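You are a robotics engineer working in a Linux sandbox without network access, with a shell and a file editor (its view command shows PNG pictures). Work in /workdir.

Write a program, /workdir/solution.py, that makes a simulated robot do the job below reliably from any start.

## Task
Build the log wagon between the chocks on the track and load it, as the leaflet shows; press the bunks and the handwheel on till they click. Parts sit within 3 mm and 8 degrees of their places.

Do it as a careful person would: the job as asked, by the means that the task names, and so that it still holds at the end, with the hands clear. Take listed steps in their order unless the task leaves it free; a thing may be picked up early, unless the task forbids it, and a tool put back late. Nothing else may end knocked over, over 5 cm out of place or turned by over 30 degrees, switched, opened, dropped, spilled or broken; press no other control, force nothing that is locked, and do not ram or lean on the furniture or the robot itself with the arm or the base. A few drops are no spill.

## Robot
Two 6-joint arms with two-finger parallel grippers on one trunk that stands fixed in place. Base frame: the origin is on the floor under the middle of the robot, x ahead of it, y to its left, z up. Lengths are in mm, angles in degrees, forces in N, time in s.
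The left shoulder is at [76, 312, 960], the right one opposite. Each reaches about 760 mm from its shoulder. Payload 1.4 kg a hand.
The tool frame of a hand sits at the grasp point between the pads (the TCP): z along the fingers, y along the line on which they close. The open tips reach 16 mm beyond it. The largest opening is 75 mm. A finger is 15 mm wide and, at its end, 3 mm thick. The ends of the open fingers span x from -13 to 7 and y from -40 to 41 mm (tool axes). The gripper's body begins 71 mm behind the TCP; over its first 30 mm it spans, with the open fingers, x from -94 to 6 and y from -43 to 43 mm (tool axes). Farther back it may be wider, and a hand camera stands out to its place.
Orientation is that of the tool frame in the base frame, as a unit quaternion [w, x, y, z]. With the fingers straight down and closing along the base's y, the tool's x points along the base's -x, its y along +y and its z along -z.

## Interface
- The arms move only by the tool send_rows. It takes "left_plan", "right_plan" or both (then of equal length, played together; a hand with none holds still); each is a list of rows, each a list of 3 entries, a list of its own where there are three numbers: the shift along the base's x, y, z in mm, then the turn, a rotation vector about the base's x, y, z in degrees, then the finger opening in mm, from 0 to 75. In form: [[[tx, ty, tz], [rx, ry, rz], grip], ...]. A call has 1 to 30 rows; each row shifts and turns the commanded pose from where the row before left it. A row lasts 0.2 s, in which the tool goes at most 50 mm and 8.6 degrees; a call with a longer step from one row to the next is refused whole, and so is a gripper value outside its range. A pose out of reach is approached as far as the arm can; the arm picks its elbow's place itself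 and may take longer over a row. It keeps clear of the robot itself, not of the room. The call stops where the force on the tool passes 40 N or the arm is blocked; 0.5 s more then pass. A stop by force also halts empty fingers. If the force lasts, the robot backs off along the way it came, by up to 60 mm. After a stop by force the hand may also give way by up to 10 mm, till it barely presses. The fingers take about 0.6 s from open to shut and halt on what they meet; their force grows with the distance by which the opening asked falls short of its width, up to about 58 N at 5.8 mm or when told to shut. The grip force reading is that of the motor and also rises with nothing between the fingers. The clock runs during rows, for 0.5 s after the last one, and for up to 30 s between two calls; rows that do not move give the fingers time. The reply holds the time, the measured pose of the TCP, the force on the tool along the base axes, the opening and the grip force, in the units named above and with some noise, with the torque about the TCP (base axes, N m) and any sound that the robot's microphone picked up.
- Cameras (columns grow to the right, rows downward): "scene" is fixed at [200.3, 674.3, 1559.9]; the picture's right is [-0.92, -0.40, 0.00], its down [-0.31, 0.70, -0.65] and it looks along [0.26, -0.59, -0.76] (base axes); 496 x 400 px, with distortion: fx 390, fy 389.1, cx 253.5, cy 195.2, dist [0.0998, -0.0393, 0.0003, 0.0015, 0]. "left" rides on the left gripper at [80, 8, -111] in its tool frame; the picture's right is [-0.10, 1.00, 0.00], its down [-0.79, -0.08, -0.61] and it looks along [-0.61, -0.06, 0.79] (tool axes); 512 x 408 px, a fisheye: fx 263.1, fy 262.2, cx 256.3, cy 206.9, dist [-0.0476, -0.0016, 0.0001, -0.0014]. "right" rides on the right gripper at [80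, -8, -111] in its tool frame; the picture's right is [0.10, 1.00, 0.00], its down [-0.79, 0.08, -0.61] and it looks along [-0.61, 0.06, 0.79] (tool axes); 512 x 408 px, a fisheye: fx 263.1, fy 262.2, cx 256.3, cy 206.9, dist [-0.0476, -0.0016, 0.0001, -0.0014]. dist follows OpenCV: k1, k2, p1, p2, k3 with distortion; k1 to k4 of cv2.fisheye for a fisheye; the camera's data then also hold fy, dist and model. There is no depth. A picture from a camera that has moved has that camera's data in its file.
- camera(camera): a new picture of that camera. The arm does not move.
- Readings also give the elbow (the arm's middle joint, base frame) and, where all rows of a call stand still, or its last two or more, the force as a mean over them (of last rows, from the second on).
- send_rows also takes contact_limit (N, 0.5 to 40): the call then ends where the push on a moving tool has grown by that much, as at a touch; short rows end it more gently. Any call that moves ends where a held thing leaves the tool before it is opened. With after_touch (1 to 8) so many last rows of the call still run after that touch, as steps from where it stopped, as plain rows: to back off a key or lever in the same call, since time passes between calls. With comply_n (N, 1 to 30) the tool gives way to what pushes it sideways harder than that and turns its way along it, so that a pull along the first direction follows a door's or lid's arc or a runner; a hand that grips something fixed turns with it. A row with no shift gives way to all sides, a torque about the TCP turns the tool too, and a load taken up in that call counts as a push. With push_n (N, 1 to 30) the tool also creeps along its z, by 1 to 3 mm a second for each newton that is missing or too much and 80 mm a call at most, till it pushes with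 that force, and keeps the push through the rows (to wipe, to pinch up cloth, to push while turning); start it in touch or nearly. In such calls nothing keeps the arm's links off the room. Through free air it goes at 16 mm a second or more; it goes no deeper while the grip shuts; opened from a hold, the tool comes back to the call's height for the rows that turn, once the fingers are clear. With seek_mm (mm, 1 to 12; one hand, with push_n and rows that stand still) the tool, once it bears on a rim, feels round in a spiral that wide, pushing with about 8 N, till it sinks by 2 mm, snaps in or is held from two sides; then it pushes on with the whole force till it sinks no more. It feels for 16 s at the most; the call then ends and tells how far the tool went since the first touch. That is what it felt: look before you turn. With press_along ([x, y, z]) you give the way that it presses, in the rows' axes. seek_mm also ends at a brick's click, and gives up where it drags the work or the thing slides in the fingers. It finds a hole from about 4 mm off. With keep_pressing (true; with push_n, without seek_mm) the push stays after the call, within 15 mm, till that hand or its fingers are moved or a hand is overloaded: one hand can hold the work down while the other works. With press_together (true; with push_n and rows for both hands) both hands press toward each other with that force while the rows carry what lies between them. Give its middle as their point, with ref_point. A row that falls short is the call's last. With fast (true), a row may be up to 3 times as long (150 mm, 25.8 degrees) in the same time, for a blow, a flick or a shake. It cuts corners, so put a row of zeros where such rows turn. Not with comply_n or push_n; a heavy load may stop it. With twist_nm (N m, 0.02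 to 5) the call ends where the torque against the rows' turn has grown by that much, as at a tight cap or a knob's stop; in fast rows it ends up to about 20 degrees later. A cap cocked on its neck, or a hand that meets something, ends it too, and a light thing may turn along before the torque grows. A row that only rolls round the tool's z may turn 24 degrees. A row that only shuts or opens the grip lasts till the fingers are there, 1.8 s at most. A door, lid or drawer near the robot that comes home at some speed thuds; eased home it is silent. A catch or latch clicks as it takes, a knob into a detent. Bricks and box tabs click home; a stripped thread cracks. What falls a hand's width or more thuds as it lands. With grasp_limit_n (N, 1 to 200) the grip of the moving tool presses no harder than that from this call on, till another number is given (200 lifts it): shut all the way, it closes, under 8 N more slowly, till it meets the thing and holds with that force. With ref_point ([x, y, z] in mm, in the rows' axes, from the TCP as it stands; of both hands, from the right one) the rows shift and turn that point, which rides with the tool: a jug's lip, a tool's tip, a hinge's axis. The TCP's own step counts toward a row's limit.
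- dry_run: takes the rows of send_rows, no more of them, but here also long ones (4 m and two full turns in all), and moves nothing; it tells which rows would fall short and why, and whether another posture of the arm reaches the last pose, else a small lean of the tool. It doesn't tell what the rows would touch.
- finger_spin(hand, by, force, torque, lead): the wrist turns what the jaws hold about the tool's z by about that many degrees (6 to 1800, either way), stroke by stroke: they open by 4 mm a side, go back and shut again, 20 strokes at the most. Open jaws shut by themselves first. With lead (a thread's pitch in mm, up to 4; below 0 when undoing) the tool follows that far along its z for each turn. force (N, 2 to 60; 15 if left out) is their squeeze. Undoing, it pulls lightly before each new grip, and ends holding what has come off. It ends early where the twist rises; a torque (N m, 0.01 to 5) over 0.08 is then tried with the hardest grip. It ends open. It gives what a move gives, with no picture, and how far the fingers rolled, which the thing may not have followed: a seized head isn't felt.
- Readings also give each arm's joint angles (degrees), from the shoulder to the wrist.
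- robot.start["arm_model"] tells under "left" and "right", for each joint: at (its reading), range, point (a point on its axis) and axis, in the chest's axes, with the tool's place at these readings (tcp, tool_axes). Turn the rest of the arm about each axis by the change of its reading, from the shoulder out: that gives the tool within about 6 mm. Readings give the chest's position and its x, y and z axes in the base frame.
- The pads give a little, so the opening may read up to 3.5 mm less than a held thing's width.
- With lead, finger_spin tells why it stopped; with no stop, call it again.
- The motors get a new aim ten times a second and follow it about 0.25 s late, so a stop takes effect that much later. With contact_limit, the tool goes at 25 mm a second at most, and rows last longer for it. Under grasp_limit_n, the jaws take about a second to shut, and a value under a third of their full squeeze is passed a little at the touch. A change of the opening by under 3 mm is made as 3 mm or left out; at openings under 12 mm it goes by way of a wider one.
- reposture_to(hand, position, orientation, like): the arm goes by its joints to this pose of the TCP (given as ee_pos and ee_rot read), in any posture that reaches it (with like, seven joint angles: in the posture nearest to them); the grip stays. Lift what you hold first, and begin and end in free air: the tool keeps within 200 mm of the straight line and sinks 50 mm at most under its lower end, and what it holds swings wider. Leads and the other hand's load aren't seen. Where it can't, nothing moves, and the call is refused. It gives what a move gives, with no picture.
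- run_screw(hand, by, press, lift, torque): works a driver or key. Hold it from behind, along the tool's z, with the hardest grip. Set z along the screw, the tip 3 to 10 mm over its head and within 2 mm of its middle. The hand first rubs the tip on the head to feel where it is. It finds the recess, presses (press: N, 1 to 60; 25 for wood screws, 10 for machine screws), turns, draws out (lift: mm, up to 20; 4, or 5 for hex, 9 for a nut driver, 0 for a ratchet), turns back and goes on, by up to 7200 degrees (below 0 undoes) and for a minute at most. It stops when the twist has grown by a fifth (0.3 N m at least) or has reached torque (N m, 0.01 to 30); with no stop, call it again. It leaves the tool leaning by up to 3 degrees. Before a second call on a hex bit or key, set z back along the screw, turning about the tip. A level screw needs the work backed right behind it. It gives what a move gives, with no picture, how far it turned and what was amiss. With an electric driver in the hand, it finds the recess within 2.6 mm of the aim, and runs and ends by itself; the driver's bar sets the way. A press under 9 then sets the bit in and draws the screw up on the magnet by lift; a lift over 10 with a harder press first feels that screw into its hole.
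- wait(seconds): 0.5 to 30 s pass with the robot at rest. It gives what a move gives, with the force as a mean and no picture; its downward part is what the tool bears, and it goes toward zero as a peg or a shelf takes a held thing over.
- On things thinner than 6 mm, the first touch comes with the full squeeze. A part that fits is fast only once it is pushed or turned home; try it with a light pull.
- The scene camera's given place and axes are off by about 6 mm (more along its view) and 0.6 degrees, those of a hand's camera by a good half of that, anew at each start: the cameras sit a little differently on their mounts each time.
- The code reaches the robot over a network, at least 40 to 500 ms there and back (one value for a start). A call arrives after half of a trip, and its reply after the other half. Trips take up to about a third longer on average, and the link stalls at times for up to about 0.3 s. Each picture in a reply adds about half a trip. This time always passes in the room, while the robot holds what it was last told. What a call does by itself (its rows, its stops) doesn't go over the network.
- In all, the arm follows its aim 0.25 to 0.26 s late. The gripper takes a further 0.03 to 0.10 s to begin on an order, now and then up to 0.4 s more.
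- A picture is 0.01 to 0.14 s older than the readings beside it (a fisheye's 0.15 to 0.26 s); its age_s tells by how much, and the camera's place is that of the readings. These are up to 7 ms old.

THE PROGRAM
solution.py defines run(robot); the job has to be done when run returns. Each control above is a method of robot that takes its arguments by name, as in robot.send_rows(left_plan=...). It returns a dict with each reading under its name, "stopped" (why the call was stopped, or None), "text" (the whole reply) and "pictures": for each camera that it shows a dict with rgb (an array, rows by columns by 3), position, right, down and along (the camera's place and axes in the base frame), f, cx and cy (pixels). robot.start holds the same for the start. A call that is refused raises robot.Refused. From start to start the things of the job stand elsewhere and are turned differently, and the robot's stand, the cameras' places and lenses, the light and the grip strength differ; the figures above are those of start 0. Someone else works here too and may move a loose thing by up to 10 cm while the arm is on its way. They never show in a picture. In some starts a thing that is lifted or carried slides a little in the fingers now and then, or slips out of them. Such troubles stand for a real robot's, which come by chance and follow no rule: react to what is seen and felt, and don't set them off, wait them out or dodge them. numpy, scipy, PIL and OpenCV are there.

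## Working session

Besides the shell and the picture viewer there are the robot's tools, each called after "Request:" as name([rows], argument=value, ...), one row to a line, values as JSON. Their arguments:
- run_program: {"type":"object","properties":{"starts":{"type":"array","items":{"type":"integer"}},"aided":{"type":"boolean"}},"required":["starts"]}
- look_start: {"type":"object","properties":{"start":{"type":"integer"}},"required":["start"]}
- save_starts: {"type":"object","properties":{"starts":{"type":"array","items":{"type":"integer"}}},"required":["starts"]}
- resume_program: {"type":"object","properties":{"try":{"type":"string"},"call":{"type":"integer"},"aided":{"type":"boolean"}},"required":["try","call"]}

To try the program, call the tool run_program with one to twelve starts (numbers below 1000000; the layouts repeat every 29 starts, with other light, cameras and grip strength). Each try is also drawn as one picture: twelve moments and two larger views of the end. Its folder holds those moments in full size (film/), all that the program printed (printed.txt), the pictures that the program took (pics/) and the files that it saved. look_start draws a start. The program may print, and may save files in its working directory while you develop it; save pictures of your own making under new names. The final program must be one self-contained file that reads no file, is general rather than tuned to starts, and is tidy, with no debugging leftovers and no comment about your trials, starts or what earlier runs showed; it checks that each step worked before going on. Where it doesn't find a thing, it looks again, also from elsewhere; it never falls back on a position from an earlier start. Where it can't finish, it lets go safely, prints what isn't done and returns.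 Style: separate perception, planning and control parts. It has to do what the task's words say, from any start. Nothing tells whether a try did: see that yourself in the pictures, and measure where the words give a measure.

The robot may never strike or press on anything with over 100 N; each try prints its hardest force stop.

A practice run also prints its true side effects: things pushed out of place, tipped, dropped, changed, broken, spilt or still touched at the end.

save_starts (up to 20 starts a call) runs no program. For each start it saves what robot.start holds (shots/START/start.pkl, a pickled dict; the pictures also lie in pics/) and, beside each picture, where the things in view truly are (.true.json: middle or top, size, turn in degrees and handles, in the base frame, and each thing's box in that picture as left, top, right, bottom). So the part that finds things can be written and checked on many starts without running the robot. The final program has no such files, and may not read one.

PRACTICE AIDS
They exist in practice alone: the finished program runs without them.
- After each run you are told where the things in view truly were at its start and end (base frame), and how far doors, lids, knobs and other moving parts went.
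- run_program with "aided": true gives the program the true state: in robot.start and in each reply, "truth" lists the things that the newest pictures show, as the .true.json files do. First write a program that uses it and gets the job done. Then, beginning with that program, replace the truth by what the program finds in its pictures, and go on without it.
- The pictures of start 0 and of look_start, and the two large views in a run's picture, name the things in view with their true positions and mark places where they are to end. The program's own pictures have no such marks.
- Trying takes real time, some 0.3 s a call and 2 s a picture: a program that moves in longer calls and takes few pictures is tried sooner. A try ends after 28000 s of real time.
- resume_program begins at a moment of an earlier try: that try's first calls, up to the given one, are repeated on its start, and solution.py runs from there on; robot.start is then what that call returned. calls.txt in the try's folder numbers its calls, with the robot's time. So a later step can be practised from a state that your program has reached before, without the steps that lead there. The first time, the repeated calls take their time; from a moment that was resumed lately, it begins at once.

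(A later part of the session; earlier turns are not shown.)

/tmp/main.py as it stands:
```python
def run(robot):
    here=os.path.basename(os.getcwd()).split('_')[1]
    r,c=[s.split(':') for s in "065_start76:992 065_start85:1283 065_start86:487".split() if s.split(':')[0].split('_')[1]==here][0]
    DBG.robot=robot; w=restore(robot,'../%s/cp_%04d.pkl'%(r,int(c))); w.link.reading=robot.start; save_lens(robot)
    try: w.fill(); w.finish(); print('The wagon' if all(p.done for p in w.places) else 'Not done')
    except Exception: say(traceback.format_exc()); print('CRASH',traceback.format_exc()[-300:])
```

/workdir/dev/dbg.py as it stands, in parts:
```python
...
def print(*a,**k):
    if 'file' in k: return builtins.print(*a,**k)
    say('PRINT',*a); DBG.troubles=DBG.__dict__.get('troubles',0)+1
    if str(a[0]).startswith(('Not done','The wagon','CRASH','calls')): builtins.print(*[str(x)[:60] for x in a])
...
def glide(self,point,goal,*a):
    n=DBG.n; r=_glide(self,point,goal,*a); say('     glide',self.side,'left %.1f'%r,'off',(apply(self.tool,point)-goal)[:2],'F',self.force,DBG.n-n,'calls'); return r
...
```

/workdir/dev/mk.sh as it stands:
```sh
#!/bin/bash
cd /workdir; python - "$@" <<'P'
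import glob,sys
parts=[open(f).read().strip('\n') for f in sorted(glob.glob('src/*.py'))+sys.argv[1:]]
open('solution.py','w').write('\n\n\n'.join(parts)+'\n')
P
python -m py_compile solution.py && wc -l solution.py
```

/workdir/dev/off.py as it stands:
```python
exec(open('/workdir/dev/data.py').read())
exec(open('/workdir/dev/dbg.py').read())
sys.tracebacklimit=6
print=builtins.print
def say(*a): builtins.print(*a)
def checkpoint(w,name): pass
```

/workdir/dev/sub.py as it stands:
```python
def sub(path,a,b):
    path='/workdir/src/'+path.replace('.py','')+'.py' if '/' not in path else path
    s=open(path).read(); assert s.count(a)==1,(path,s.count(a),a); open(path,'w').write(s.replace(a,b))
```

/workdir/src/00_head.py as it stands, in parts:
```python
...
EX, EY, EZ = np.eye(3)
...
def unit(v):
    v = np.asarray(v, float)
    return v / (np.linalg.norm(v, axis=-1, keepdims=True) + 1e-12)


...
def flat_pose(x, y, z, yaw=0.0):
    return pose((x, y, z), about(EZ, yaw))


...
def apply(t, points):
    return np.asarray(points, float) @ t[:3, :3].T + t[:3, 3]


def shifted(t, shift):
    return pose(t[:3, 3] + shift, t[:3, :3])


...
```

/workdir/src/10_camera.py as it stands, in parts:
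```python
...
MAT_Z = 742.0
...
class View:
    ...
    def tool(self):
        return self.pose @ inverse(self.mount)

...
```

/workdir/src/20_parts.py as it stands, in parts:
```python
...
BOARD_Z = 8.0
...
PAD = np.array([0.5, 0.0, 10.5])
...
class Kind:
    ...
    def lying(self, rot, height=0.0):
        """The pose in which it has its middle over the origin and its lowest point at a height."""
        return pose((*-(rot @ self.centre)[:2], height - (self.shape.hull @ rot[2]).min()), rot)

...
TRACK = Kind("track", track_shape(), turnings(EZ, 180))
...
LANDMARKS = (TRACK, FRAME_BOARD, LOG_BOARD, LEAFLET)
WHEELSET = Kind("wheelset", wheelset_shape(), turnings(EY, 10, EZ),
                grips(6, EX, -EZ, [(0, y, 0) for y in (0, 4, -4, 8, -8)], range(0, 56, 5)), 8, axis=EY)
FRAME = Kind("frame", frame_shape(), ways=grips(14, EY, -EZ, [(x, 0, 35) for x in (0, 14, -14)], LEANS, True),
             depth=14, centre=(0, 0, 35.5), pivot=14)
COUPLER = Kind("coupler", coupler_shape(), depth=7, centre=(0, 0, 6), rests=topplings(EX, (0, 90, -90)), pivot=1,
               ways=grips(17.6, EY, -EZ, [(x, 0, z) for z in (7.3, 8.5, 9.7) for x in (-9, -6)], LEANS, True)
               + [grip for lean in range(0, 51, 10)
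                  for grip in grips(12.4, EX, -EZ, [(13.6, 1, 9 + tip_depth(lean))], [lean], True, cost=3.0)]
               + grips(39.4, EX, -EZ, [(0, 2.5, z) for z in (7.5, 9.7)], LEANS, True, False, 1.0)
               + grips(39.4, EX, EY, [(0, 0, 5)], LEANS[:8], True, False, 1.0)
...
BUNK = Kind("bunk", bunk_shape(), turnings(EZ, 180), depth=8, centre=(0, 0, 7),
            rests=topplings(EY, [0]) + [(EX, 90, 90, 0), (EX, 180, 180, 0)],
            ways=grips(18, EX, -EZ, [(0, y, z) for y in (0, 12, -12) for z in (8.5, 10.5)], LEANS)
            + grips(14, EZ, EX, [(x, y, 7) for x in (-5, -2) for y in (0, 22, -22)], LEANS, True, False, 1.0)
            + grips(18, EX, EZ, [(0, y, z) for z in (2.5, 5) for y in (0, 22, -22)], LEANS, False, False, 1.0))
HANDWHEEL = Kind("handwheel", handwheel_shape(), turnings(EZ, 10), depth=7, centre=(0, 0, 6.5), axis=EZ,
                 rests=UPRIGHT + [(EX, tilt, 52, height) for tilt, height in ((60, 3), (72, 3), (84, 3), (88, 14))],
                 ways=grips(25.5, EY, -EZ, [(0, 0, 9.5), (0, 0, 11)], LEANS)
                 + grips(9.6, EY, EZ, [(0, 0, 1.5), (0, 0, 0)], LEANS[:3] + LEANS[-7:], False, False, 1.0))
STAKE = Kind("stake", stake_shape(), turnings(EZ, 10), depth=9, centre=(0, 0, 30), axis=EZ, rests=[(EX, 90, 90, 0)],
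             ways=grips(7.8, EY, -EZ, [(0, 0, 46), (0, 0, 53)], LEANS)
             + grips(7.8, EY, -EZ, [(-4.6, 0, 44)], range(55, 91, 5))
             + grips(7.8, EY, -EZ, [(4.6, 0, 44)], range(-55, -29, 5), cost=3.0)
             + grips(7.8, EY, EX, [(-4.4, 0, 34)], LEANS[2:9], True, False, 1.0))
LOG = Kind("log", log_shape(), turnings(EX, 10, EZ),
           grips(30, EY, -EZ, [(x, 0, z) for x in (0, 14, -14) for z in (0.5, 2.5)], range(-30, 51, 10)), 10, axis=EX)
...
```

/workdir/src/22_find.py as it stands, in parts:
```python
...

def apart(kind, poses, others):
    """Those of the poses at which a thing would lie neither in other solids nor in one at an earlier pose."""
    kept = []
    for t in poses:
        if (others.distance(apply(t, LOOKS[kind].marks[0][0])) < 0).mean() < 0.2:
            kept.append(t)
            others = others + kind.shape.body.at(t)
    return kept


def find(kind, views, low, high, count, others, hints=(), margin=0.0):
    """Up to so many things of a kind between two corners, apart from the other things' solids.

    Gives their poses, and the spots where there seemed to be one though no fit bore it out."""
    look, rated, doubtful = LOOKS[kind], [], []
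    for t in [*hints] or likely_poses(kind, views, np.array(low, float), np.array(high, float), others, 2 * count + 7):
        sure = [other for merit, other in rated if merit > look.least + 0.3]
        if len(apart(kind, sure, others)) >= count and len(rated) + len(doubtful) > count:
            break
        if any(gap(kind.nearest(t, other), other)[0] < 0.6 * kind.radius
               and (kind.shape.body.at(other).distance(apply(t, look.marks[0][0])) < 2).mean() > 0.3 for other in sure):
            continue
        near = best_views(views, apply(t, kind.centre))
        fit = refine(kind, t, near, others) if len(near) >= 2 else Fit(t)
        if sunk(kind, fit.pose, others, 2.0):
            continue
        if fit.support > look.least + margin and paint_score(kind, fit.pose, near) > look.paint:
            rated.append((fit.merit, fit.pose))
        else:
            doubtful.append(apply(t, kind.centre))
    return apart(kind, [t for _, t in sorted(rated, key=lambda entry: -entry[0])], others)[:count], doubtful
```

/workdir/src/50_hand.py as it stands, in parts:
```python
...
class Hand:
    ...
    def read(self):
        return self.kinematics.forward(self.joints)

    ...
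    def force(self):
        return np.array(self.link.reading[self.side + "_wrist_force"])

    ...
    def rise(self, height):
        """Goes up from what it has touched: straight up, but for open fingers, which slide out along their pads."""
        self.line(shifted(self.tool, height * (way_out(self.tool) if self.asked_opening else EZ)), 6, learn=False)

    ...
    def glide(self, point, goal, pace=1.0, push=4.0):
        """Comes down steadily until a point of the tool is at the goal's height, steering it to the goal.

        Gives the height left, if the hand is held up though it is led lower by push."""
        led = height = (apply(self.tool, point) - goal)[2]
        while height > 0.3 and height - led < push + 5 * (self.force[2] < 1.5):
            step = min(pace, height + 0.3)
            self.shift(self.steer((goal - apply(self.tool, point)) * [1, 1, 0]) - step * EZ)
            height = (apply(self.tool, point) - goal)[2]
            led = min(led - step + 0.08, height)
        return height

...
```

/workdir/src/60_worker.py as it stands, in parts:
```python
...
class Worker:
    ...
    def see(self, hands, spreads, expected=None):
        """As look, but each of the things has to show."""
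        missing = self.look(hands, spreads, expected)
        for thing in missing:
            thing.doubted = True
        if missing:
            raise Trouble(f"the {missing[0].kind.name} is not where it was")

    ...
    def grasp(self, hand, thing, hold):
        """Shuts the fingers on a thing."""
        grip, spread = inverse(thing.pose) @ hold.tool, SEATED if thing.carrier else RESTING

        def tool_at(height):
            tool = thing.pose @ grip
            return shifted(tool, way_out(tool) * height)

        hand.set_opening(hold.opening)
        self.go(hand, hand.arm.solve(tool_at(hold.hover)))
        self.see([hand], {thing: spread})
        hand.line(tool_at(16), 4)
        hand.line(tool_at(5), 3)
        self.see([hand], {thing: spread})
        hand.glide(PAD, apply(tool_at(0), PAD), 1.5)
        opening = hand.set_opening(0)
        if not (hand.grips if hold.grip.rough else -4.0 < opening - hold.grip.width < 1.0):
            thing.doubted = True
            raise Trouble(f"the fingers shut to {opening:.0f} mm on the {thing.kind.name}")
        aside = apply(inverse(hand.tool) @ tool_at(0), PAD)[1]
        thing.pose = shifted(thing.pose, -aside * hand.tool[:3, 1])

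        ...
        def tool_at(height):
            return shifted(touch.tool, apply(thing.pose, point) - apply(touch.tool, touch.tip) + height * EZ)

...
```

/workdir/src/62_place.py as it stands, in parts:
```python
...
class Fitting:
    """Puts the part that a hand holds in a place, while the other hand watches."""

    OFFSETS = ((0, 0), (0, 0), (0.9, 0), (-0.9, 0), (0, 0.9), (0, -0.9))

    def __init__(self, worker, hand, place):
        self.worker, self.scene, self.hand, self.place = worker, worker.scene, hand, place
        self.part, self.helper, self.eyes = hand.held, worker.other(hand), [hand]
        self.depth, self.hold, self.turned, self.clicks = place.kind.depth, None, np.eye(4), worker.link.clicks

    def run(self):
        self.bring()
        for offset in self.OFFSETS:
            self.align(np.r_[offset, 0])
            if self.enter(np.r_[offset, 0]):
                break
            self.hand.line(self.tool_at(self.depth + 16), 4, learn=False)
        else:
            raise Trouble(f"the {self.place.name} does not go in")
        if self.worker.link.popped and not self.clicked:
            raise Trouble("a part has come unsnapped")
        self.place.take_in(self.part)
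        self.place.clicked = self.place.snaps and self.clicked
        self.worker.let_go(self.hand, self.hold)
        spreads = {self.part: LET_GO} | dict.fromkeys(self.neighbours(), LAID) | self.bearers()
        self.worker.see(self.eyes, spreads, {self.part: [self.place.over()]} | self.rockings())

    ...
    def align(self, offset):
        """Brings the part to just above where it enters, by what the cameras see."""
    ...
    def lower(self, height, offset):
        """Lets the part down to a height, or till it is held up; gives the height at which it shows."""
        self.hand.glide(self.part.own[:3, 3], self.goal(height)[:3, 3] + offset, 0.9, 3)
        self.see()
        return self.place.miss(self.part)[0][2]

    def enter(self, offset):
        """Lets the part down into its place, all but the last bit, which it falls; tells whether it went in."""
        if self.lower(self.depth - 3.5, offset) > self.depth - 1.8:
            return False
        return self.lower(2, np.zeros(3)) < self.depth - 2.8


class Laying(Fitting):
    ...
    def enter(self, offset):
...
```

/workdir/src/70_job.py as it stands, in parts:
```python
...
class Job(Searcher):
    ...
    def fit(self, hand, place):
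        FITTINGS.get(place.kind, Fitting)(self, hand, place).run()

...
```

View /workdir/v/a.png

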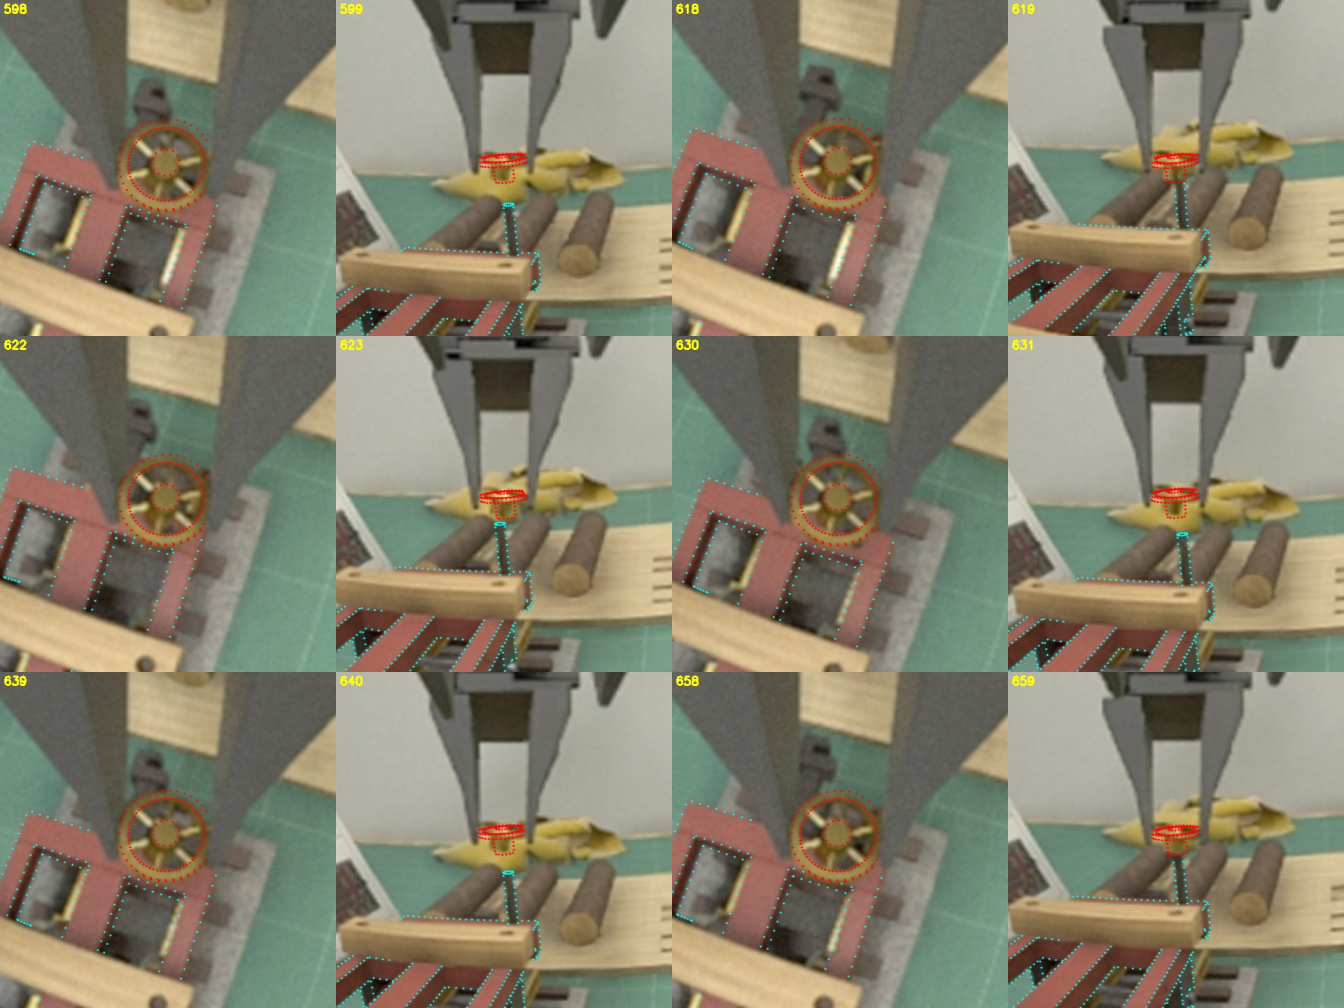

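```bash
cd /workdir && cat > /tmp/c2.py <<'P'
exec(open('/workdir/dev/sub.py').read())
sub('22_find','''def apart(kind, poses, others):''','''def grounded(kind, t):
    """The pose of a part that stands about level on the mat or a board, set to that very height."""
    height = (apply(t, kind.centre) - apply(kind.lying(np.eye(3)), kind.centre))[2] - MAT_Z
    step = min(-height, BOARD_Z - height, key=abs)
    return shifted(t, step * EZ) if kind not in LANDMARKS and t[2, 2] > 0.995 and abs(step) < 1.7 else t


def apart(kind, poses, others):''')
sub('22_find','rated.append((fit.merit, fit.pose))','rated.append((fit.merit, grounded(kind, fit.pose)))')
sub('50_hand','''        Gives the height left, if the hand is held up though it is led lower by push."""
        led = height = (apply(self.tool, point) - goal)[2]
        while height > 0.3 and height - led < push + 5 * (self.force[2] < 1.5):''','''        Gives the height left, if the hand bears hard on something or is held up though it is led lower by push."""
        led = height = (apply(self.tool, point) - goal)[2]
        while height > 0.3 and height - led < push + 5 * (self.force[2] < 1.5) and self.force[2] < 12:''')
sub('60_worker','''        self.see([hand], {thing: spread})
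        hand.glide(PAD, apply(tool_at(0), PAD), 1.5)
''','''        (self.look if thing.carrier else self.see)([hand], {thing: spread})
        hand.glide(PAD, apply(tool_at(0), PAD), 1.5)
        if hand.force[2] > 12:
            hand.rise(1.5)
''')
sub('62_place','''    """Puts the part that a hand holds in a place, while the other hand watches."""

    OFFSETS = ((0, 0), (0, 0), (0.9, 0), (-0.9, 0), (0, 0.9), (0, -0.9))
''','''    """Puts the part that a hand holds in a place, while the other hand watches.

    Where the part does not enter, it is tried a little aside: mostly along the pads, where its place is least sure."""

    OFFSETS = ((0, 0), (0, 0), (-1.2, 0), (1.2, 0), (-2.3, 0), (2.3, 0), (0, 0.9), (0, -0.9))
''')
sub('62_place','''        for offset in self.OFFSETS:
            self.align(np.r_[offset, 0])
            if self.enter(np.r_[offset, 0]):
''','''        along = unit(np.cross(self.hold.tool[:3, 1], EZ))
        for offset in np.array(self.OFFSETS) @ [along, np.cross(EZ, along)]:
            self.align(offset)
            if self.enter(offset):
''')
sub('62_place','''        return self.lower(2, np.zeros(3)) < self.depth - 2.8
''','''        return self.lower(2, offset) < self.depth - 2.8
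''')
P
python3 /tmp/c2.py && grep -n "glide(" src/*.py | cut -c1-150; cat dev/resm.sh dev/res.sh; ls runs/069_start94/cp_* runs/069_start100/cp_* runs/065_start78/cp_* runs/065_start80/cp_* | tr '\n' ' ' | sed 's/runs\/06._start//g'
```

```text
src/50_hand.py:220:    def glide(self, point, goal, pace=1.0, push=4.0):
src/60_worker.py:110:        hand.glide(PAD, apply(tool_at(0), PAD), 1.5)
src/60_worker.py:147:        hand.glide(apply(part.own, part.kind.centre), apply(stage.released, part.kind.centre) + 0.3 * EZ, 1.3, 3)
src/60_worker.py:184:        hand.glide(touch.tip, apply(tool_at(0.5), touch.tip), 1.3)
src/60_worker.py:216:                hand.glide(apply(stake.own, RAKE_TIP), apply(stroke.first, RAKE_TIP), 1.5)
src/62_place.py:98:                hand.glide(self.part.own[:3, 3], goal[:3, 3])
src/62_place.py:104:        self.hand.glide(self.part.own[:3, 3], self.goal(height)[:3, 3] + offset, 0.9, 3)
src/62_place.py:149:            self.hand.glide(self.part.own[:3, 3], self.goal(1)[:3, 3], 0.9, 3)
#!/bin/bash
# dev/resm.sh RUN:CALL ...   (one per start)
cd /workdir
cat > /tmp/main.py <<P
def run(robot):
    here=os.path.basename(os.getcwd()).split('_')[1]
    r,c=[s.split(':') for s in "$*".split() if s.split(':')[0].split('_')[1]==here][0]
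    DBG.robot=robot; w=restore(robot,'../%s/cp_%04d.pkl'%(r,int(c))); w.link.reading=robot.start; save_lens(robot)
    try: w.fill(); w.finish(); print('The wagon' if all(p.done for p in w.places) else 'Not done')
    except Exception: say(traceback.format_exc()); print('CRASH',traceback.format_exc()[-300:])
P
dev/mk.sh dev/dbg.py /tmp/main.py
#!/bin/bash
# dev/res.sh RUN CALL [python statement instead of fill+finish]
cd /workdir; body="${3:-w.fill(); w.finish(); print('The wagon' if all(p.done for p in w.places) else 'Not done')}"
cat > /tmp/main.py <<P
def run(robot):
    DBG.robot=robot; w=restore(robot,'../$1/cp_$(printf %04d $2).pkl'); w.link.reading=robot.start; save_lens(robot)
    try: $body
    except Exception: say(traceback.format_exc()); print('CRASH',traceback.format_exc()[-300:])
P
dev/mk.sh dev/dbg.py /tmp/main.py
78/cp_0058.pkl 78/cp_0111.pkl 78/cp_0166.pkl 78/cp_0219.pkl 78/cp_0274.pkl 78/cp_0303.pkl 78/cp_0328.pkl 78/cp_0370.pkl 78/cp_0443.pkl 78/cp_0473.pkl 78/cp_0516.pkl 78/cp_0684.pkl 78/cp_0807.pkl 78/cp_0842.pkl 78/cp_0892.pkl 78/cp_0938.pkl 78/cp_0985.pkl 78/cp_1032.pkl 78/cp_1110.pkl 78/cp_1175.pkl 78/cp_1197.pkl 78/cp_1218.pkl 78/cp_1243.pkl 80/cp_0057.pkl 80/cp_0103.pkl 80/cp_0148.pkl 80/cp_0214.pkl 80/cp_0259.pkl 80/cp_0276.pkl 80/cp_0298.pkl 80/cp_0342.pkl 80/cp_0369.pkl 80/cp_0390.pkl 80/cp_0438.pkl 80/cp_0482.pkl 80/cp_0539.pkl 80/cp_0587.pkl 80/cp_0723.pkl 80/cp_0873.pkl 80/cp_0893.pkl 80/cp_0936.pkl 80/cp_0973.pkl 80/cp_1019.pkl 80/cp_1065.pkl 80/cp_1114.pkl 80/cp_1135.pkl 80/cp_1158.pkl 80/cp_1185.pkl 80/cp_1261.pkl 80/cp_1310.pkl 80/cp_1357.pkl 80/cp_1377.pkl 80/cp_1404.pkl 80/cp_1472.pkl 100/cp_0065.pkl 100/cp_0110.pkl 100/cp_0174.pkl 100/cp_0226.pkl 100/cp_0280.pkl 100/cp_0308.pkl 100/cp_0371.pkl 100/cp_0399.pkl 100/cp_0449.pkl 100/cp_0500.pkl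 100/cp_0526.pkl 100/cp_0559.pkl 100/cp_0761.pkl 100/cp_0954.pkl 100/cp_0973.pkl 100/cp_1024.pkl 100/cp_1061.pkl 100/cp_1112.pkl 100/cp_1187.pkl 100/cp_1219.pkl 100/cp_1252.pkl 100/cp_1283.pkl 100/cp_1317.pkl 100/cp_1356.pkl 100/cp_1421.pkl 100/cp_1468.pkl 100/cp_1538.pkl 100/cp_1595.pkl 94/cp_0057.pkl 94/cp_0103.pkl 94/cp_0158.pkl 94/cp_0211.pkl 94/cp_0259.pkl 94/cp_0266.pkl 94/cp_0349.pkl 94/cp_0391.pkl 94/cp_0420.pkl 94/cp_0439.pkl 94/cp_0485.pkl 94/cp_0509.pkl 94/cp_0556.pkl 94/cp_0580.pkl 94/cp_0624.pkl 94/cp_0787.pkl 94/cp_0791.pkl 94/cp_0811.pkl 94/cp_0852.pkl 94/cp_0891.pkl 94/cp_0935.pkl 94/cp_0983.pkl 94/cp_1015.pkl 94/cp_1066.pkl 94/cp_1111.pkl 94/cp_1133.pkl 94/cp_1158.pkl 94/cp_1217.pkl 94/cp_1270.pkl 94/cp_1296.pkl 
```

```bash
cd /workdir && dev/mk.sh dev/dbg.py && cat > /tmp/t.py <<'P'
exec(open('/workdir/dev/off.py').read())
for k in (HANDWHEEL,COUPLER,BUNK,LOG,WHEELSET,FRAME,STAKE,TRACK):
    for z in (743,749,751,753.5):
        t=flat_pose(400,0,z)@k.lying(np.eye(3)); builtins.print(k.name,z,round((grounded(k,t)-t)[2,3],2),end=' | ')
    builtins.print()
P
python3 /tmp/t.py 2>&1 | tail -9; rm -rf runs/065_*/w
```

```text
3295 solution.py
handwheel 743 -1.0 | handwheel 749 1.0 | handwheel 751 -1.0 | handwheel 753.5 0.0 | 
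coupler 743 -1.0 | coupler 749 1.0 | coupler 751 -1.0 | coupler 753.5 0.0 | 
bunk 743 -1.0 | bunk 749 1.0 | bunk 751 -1.0 | bunk 753.5 0.0 | 
log 743 -1.0 | log 749 1.0 | log 751 -1.0 | log 753.5 0.0 | 
wheelset 743 -1.0 | wheelset 749 1.0 | wheelset 751 -1.0 | wheelset 753.5 0.0 | 
frame 743 -1.0 | frame 749 1.0 | frame 751 -1.0 | frame 753.5 0.0 | 
stake 743 -1.0 | stake 749 1.0 | stake 751 -1.0 | stake 753.5 0.0 | 
track 743 0.0 | track 749 0.0 | track 751 0.0 | track 753.5 0.0 | 
```

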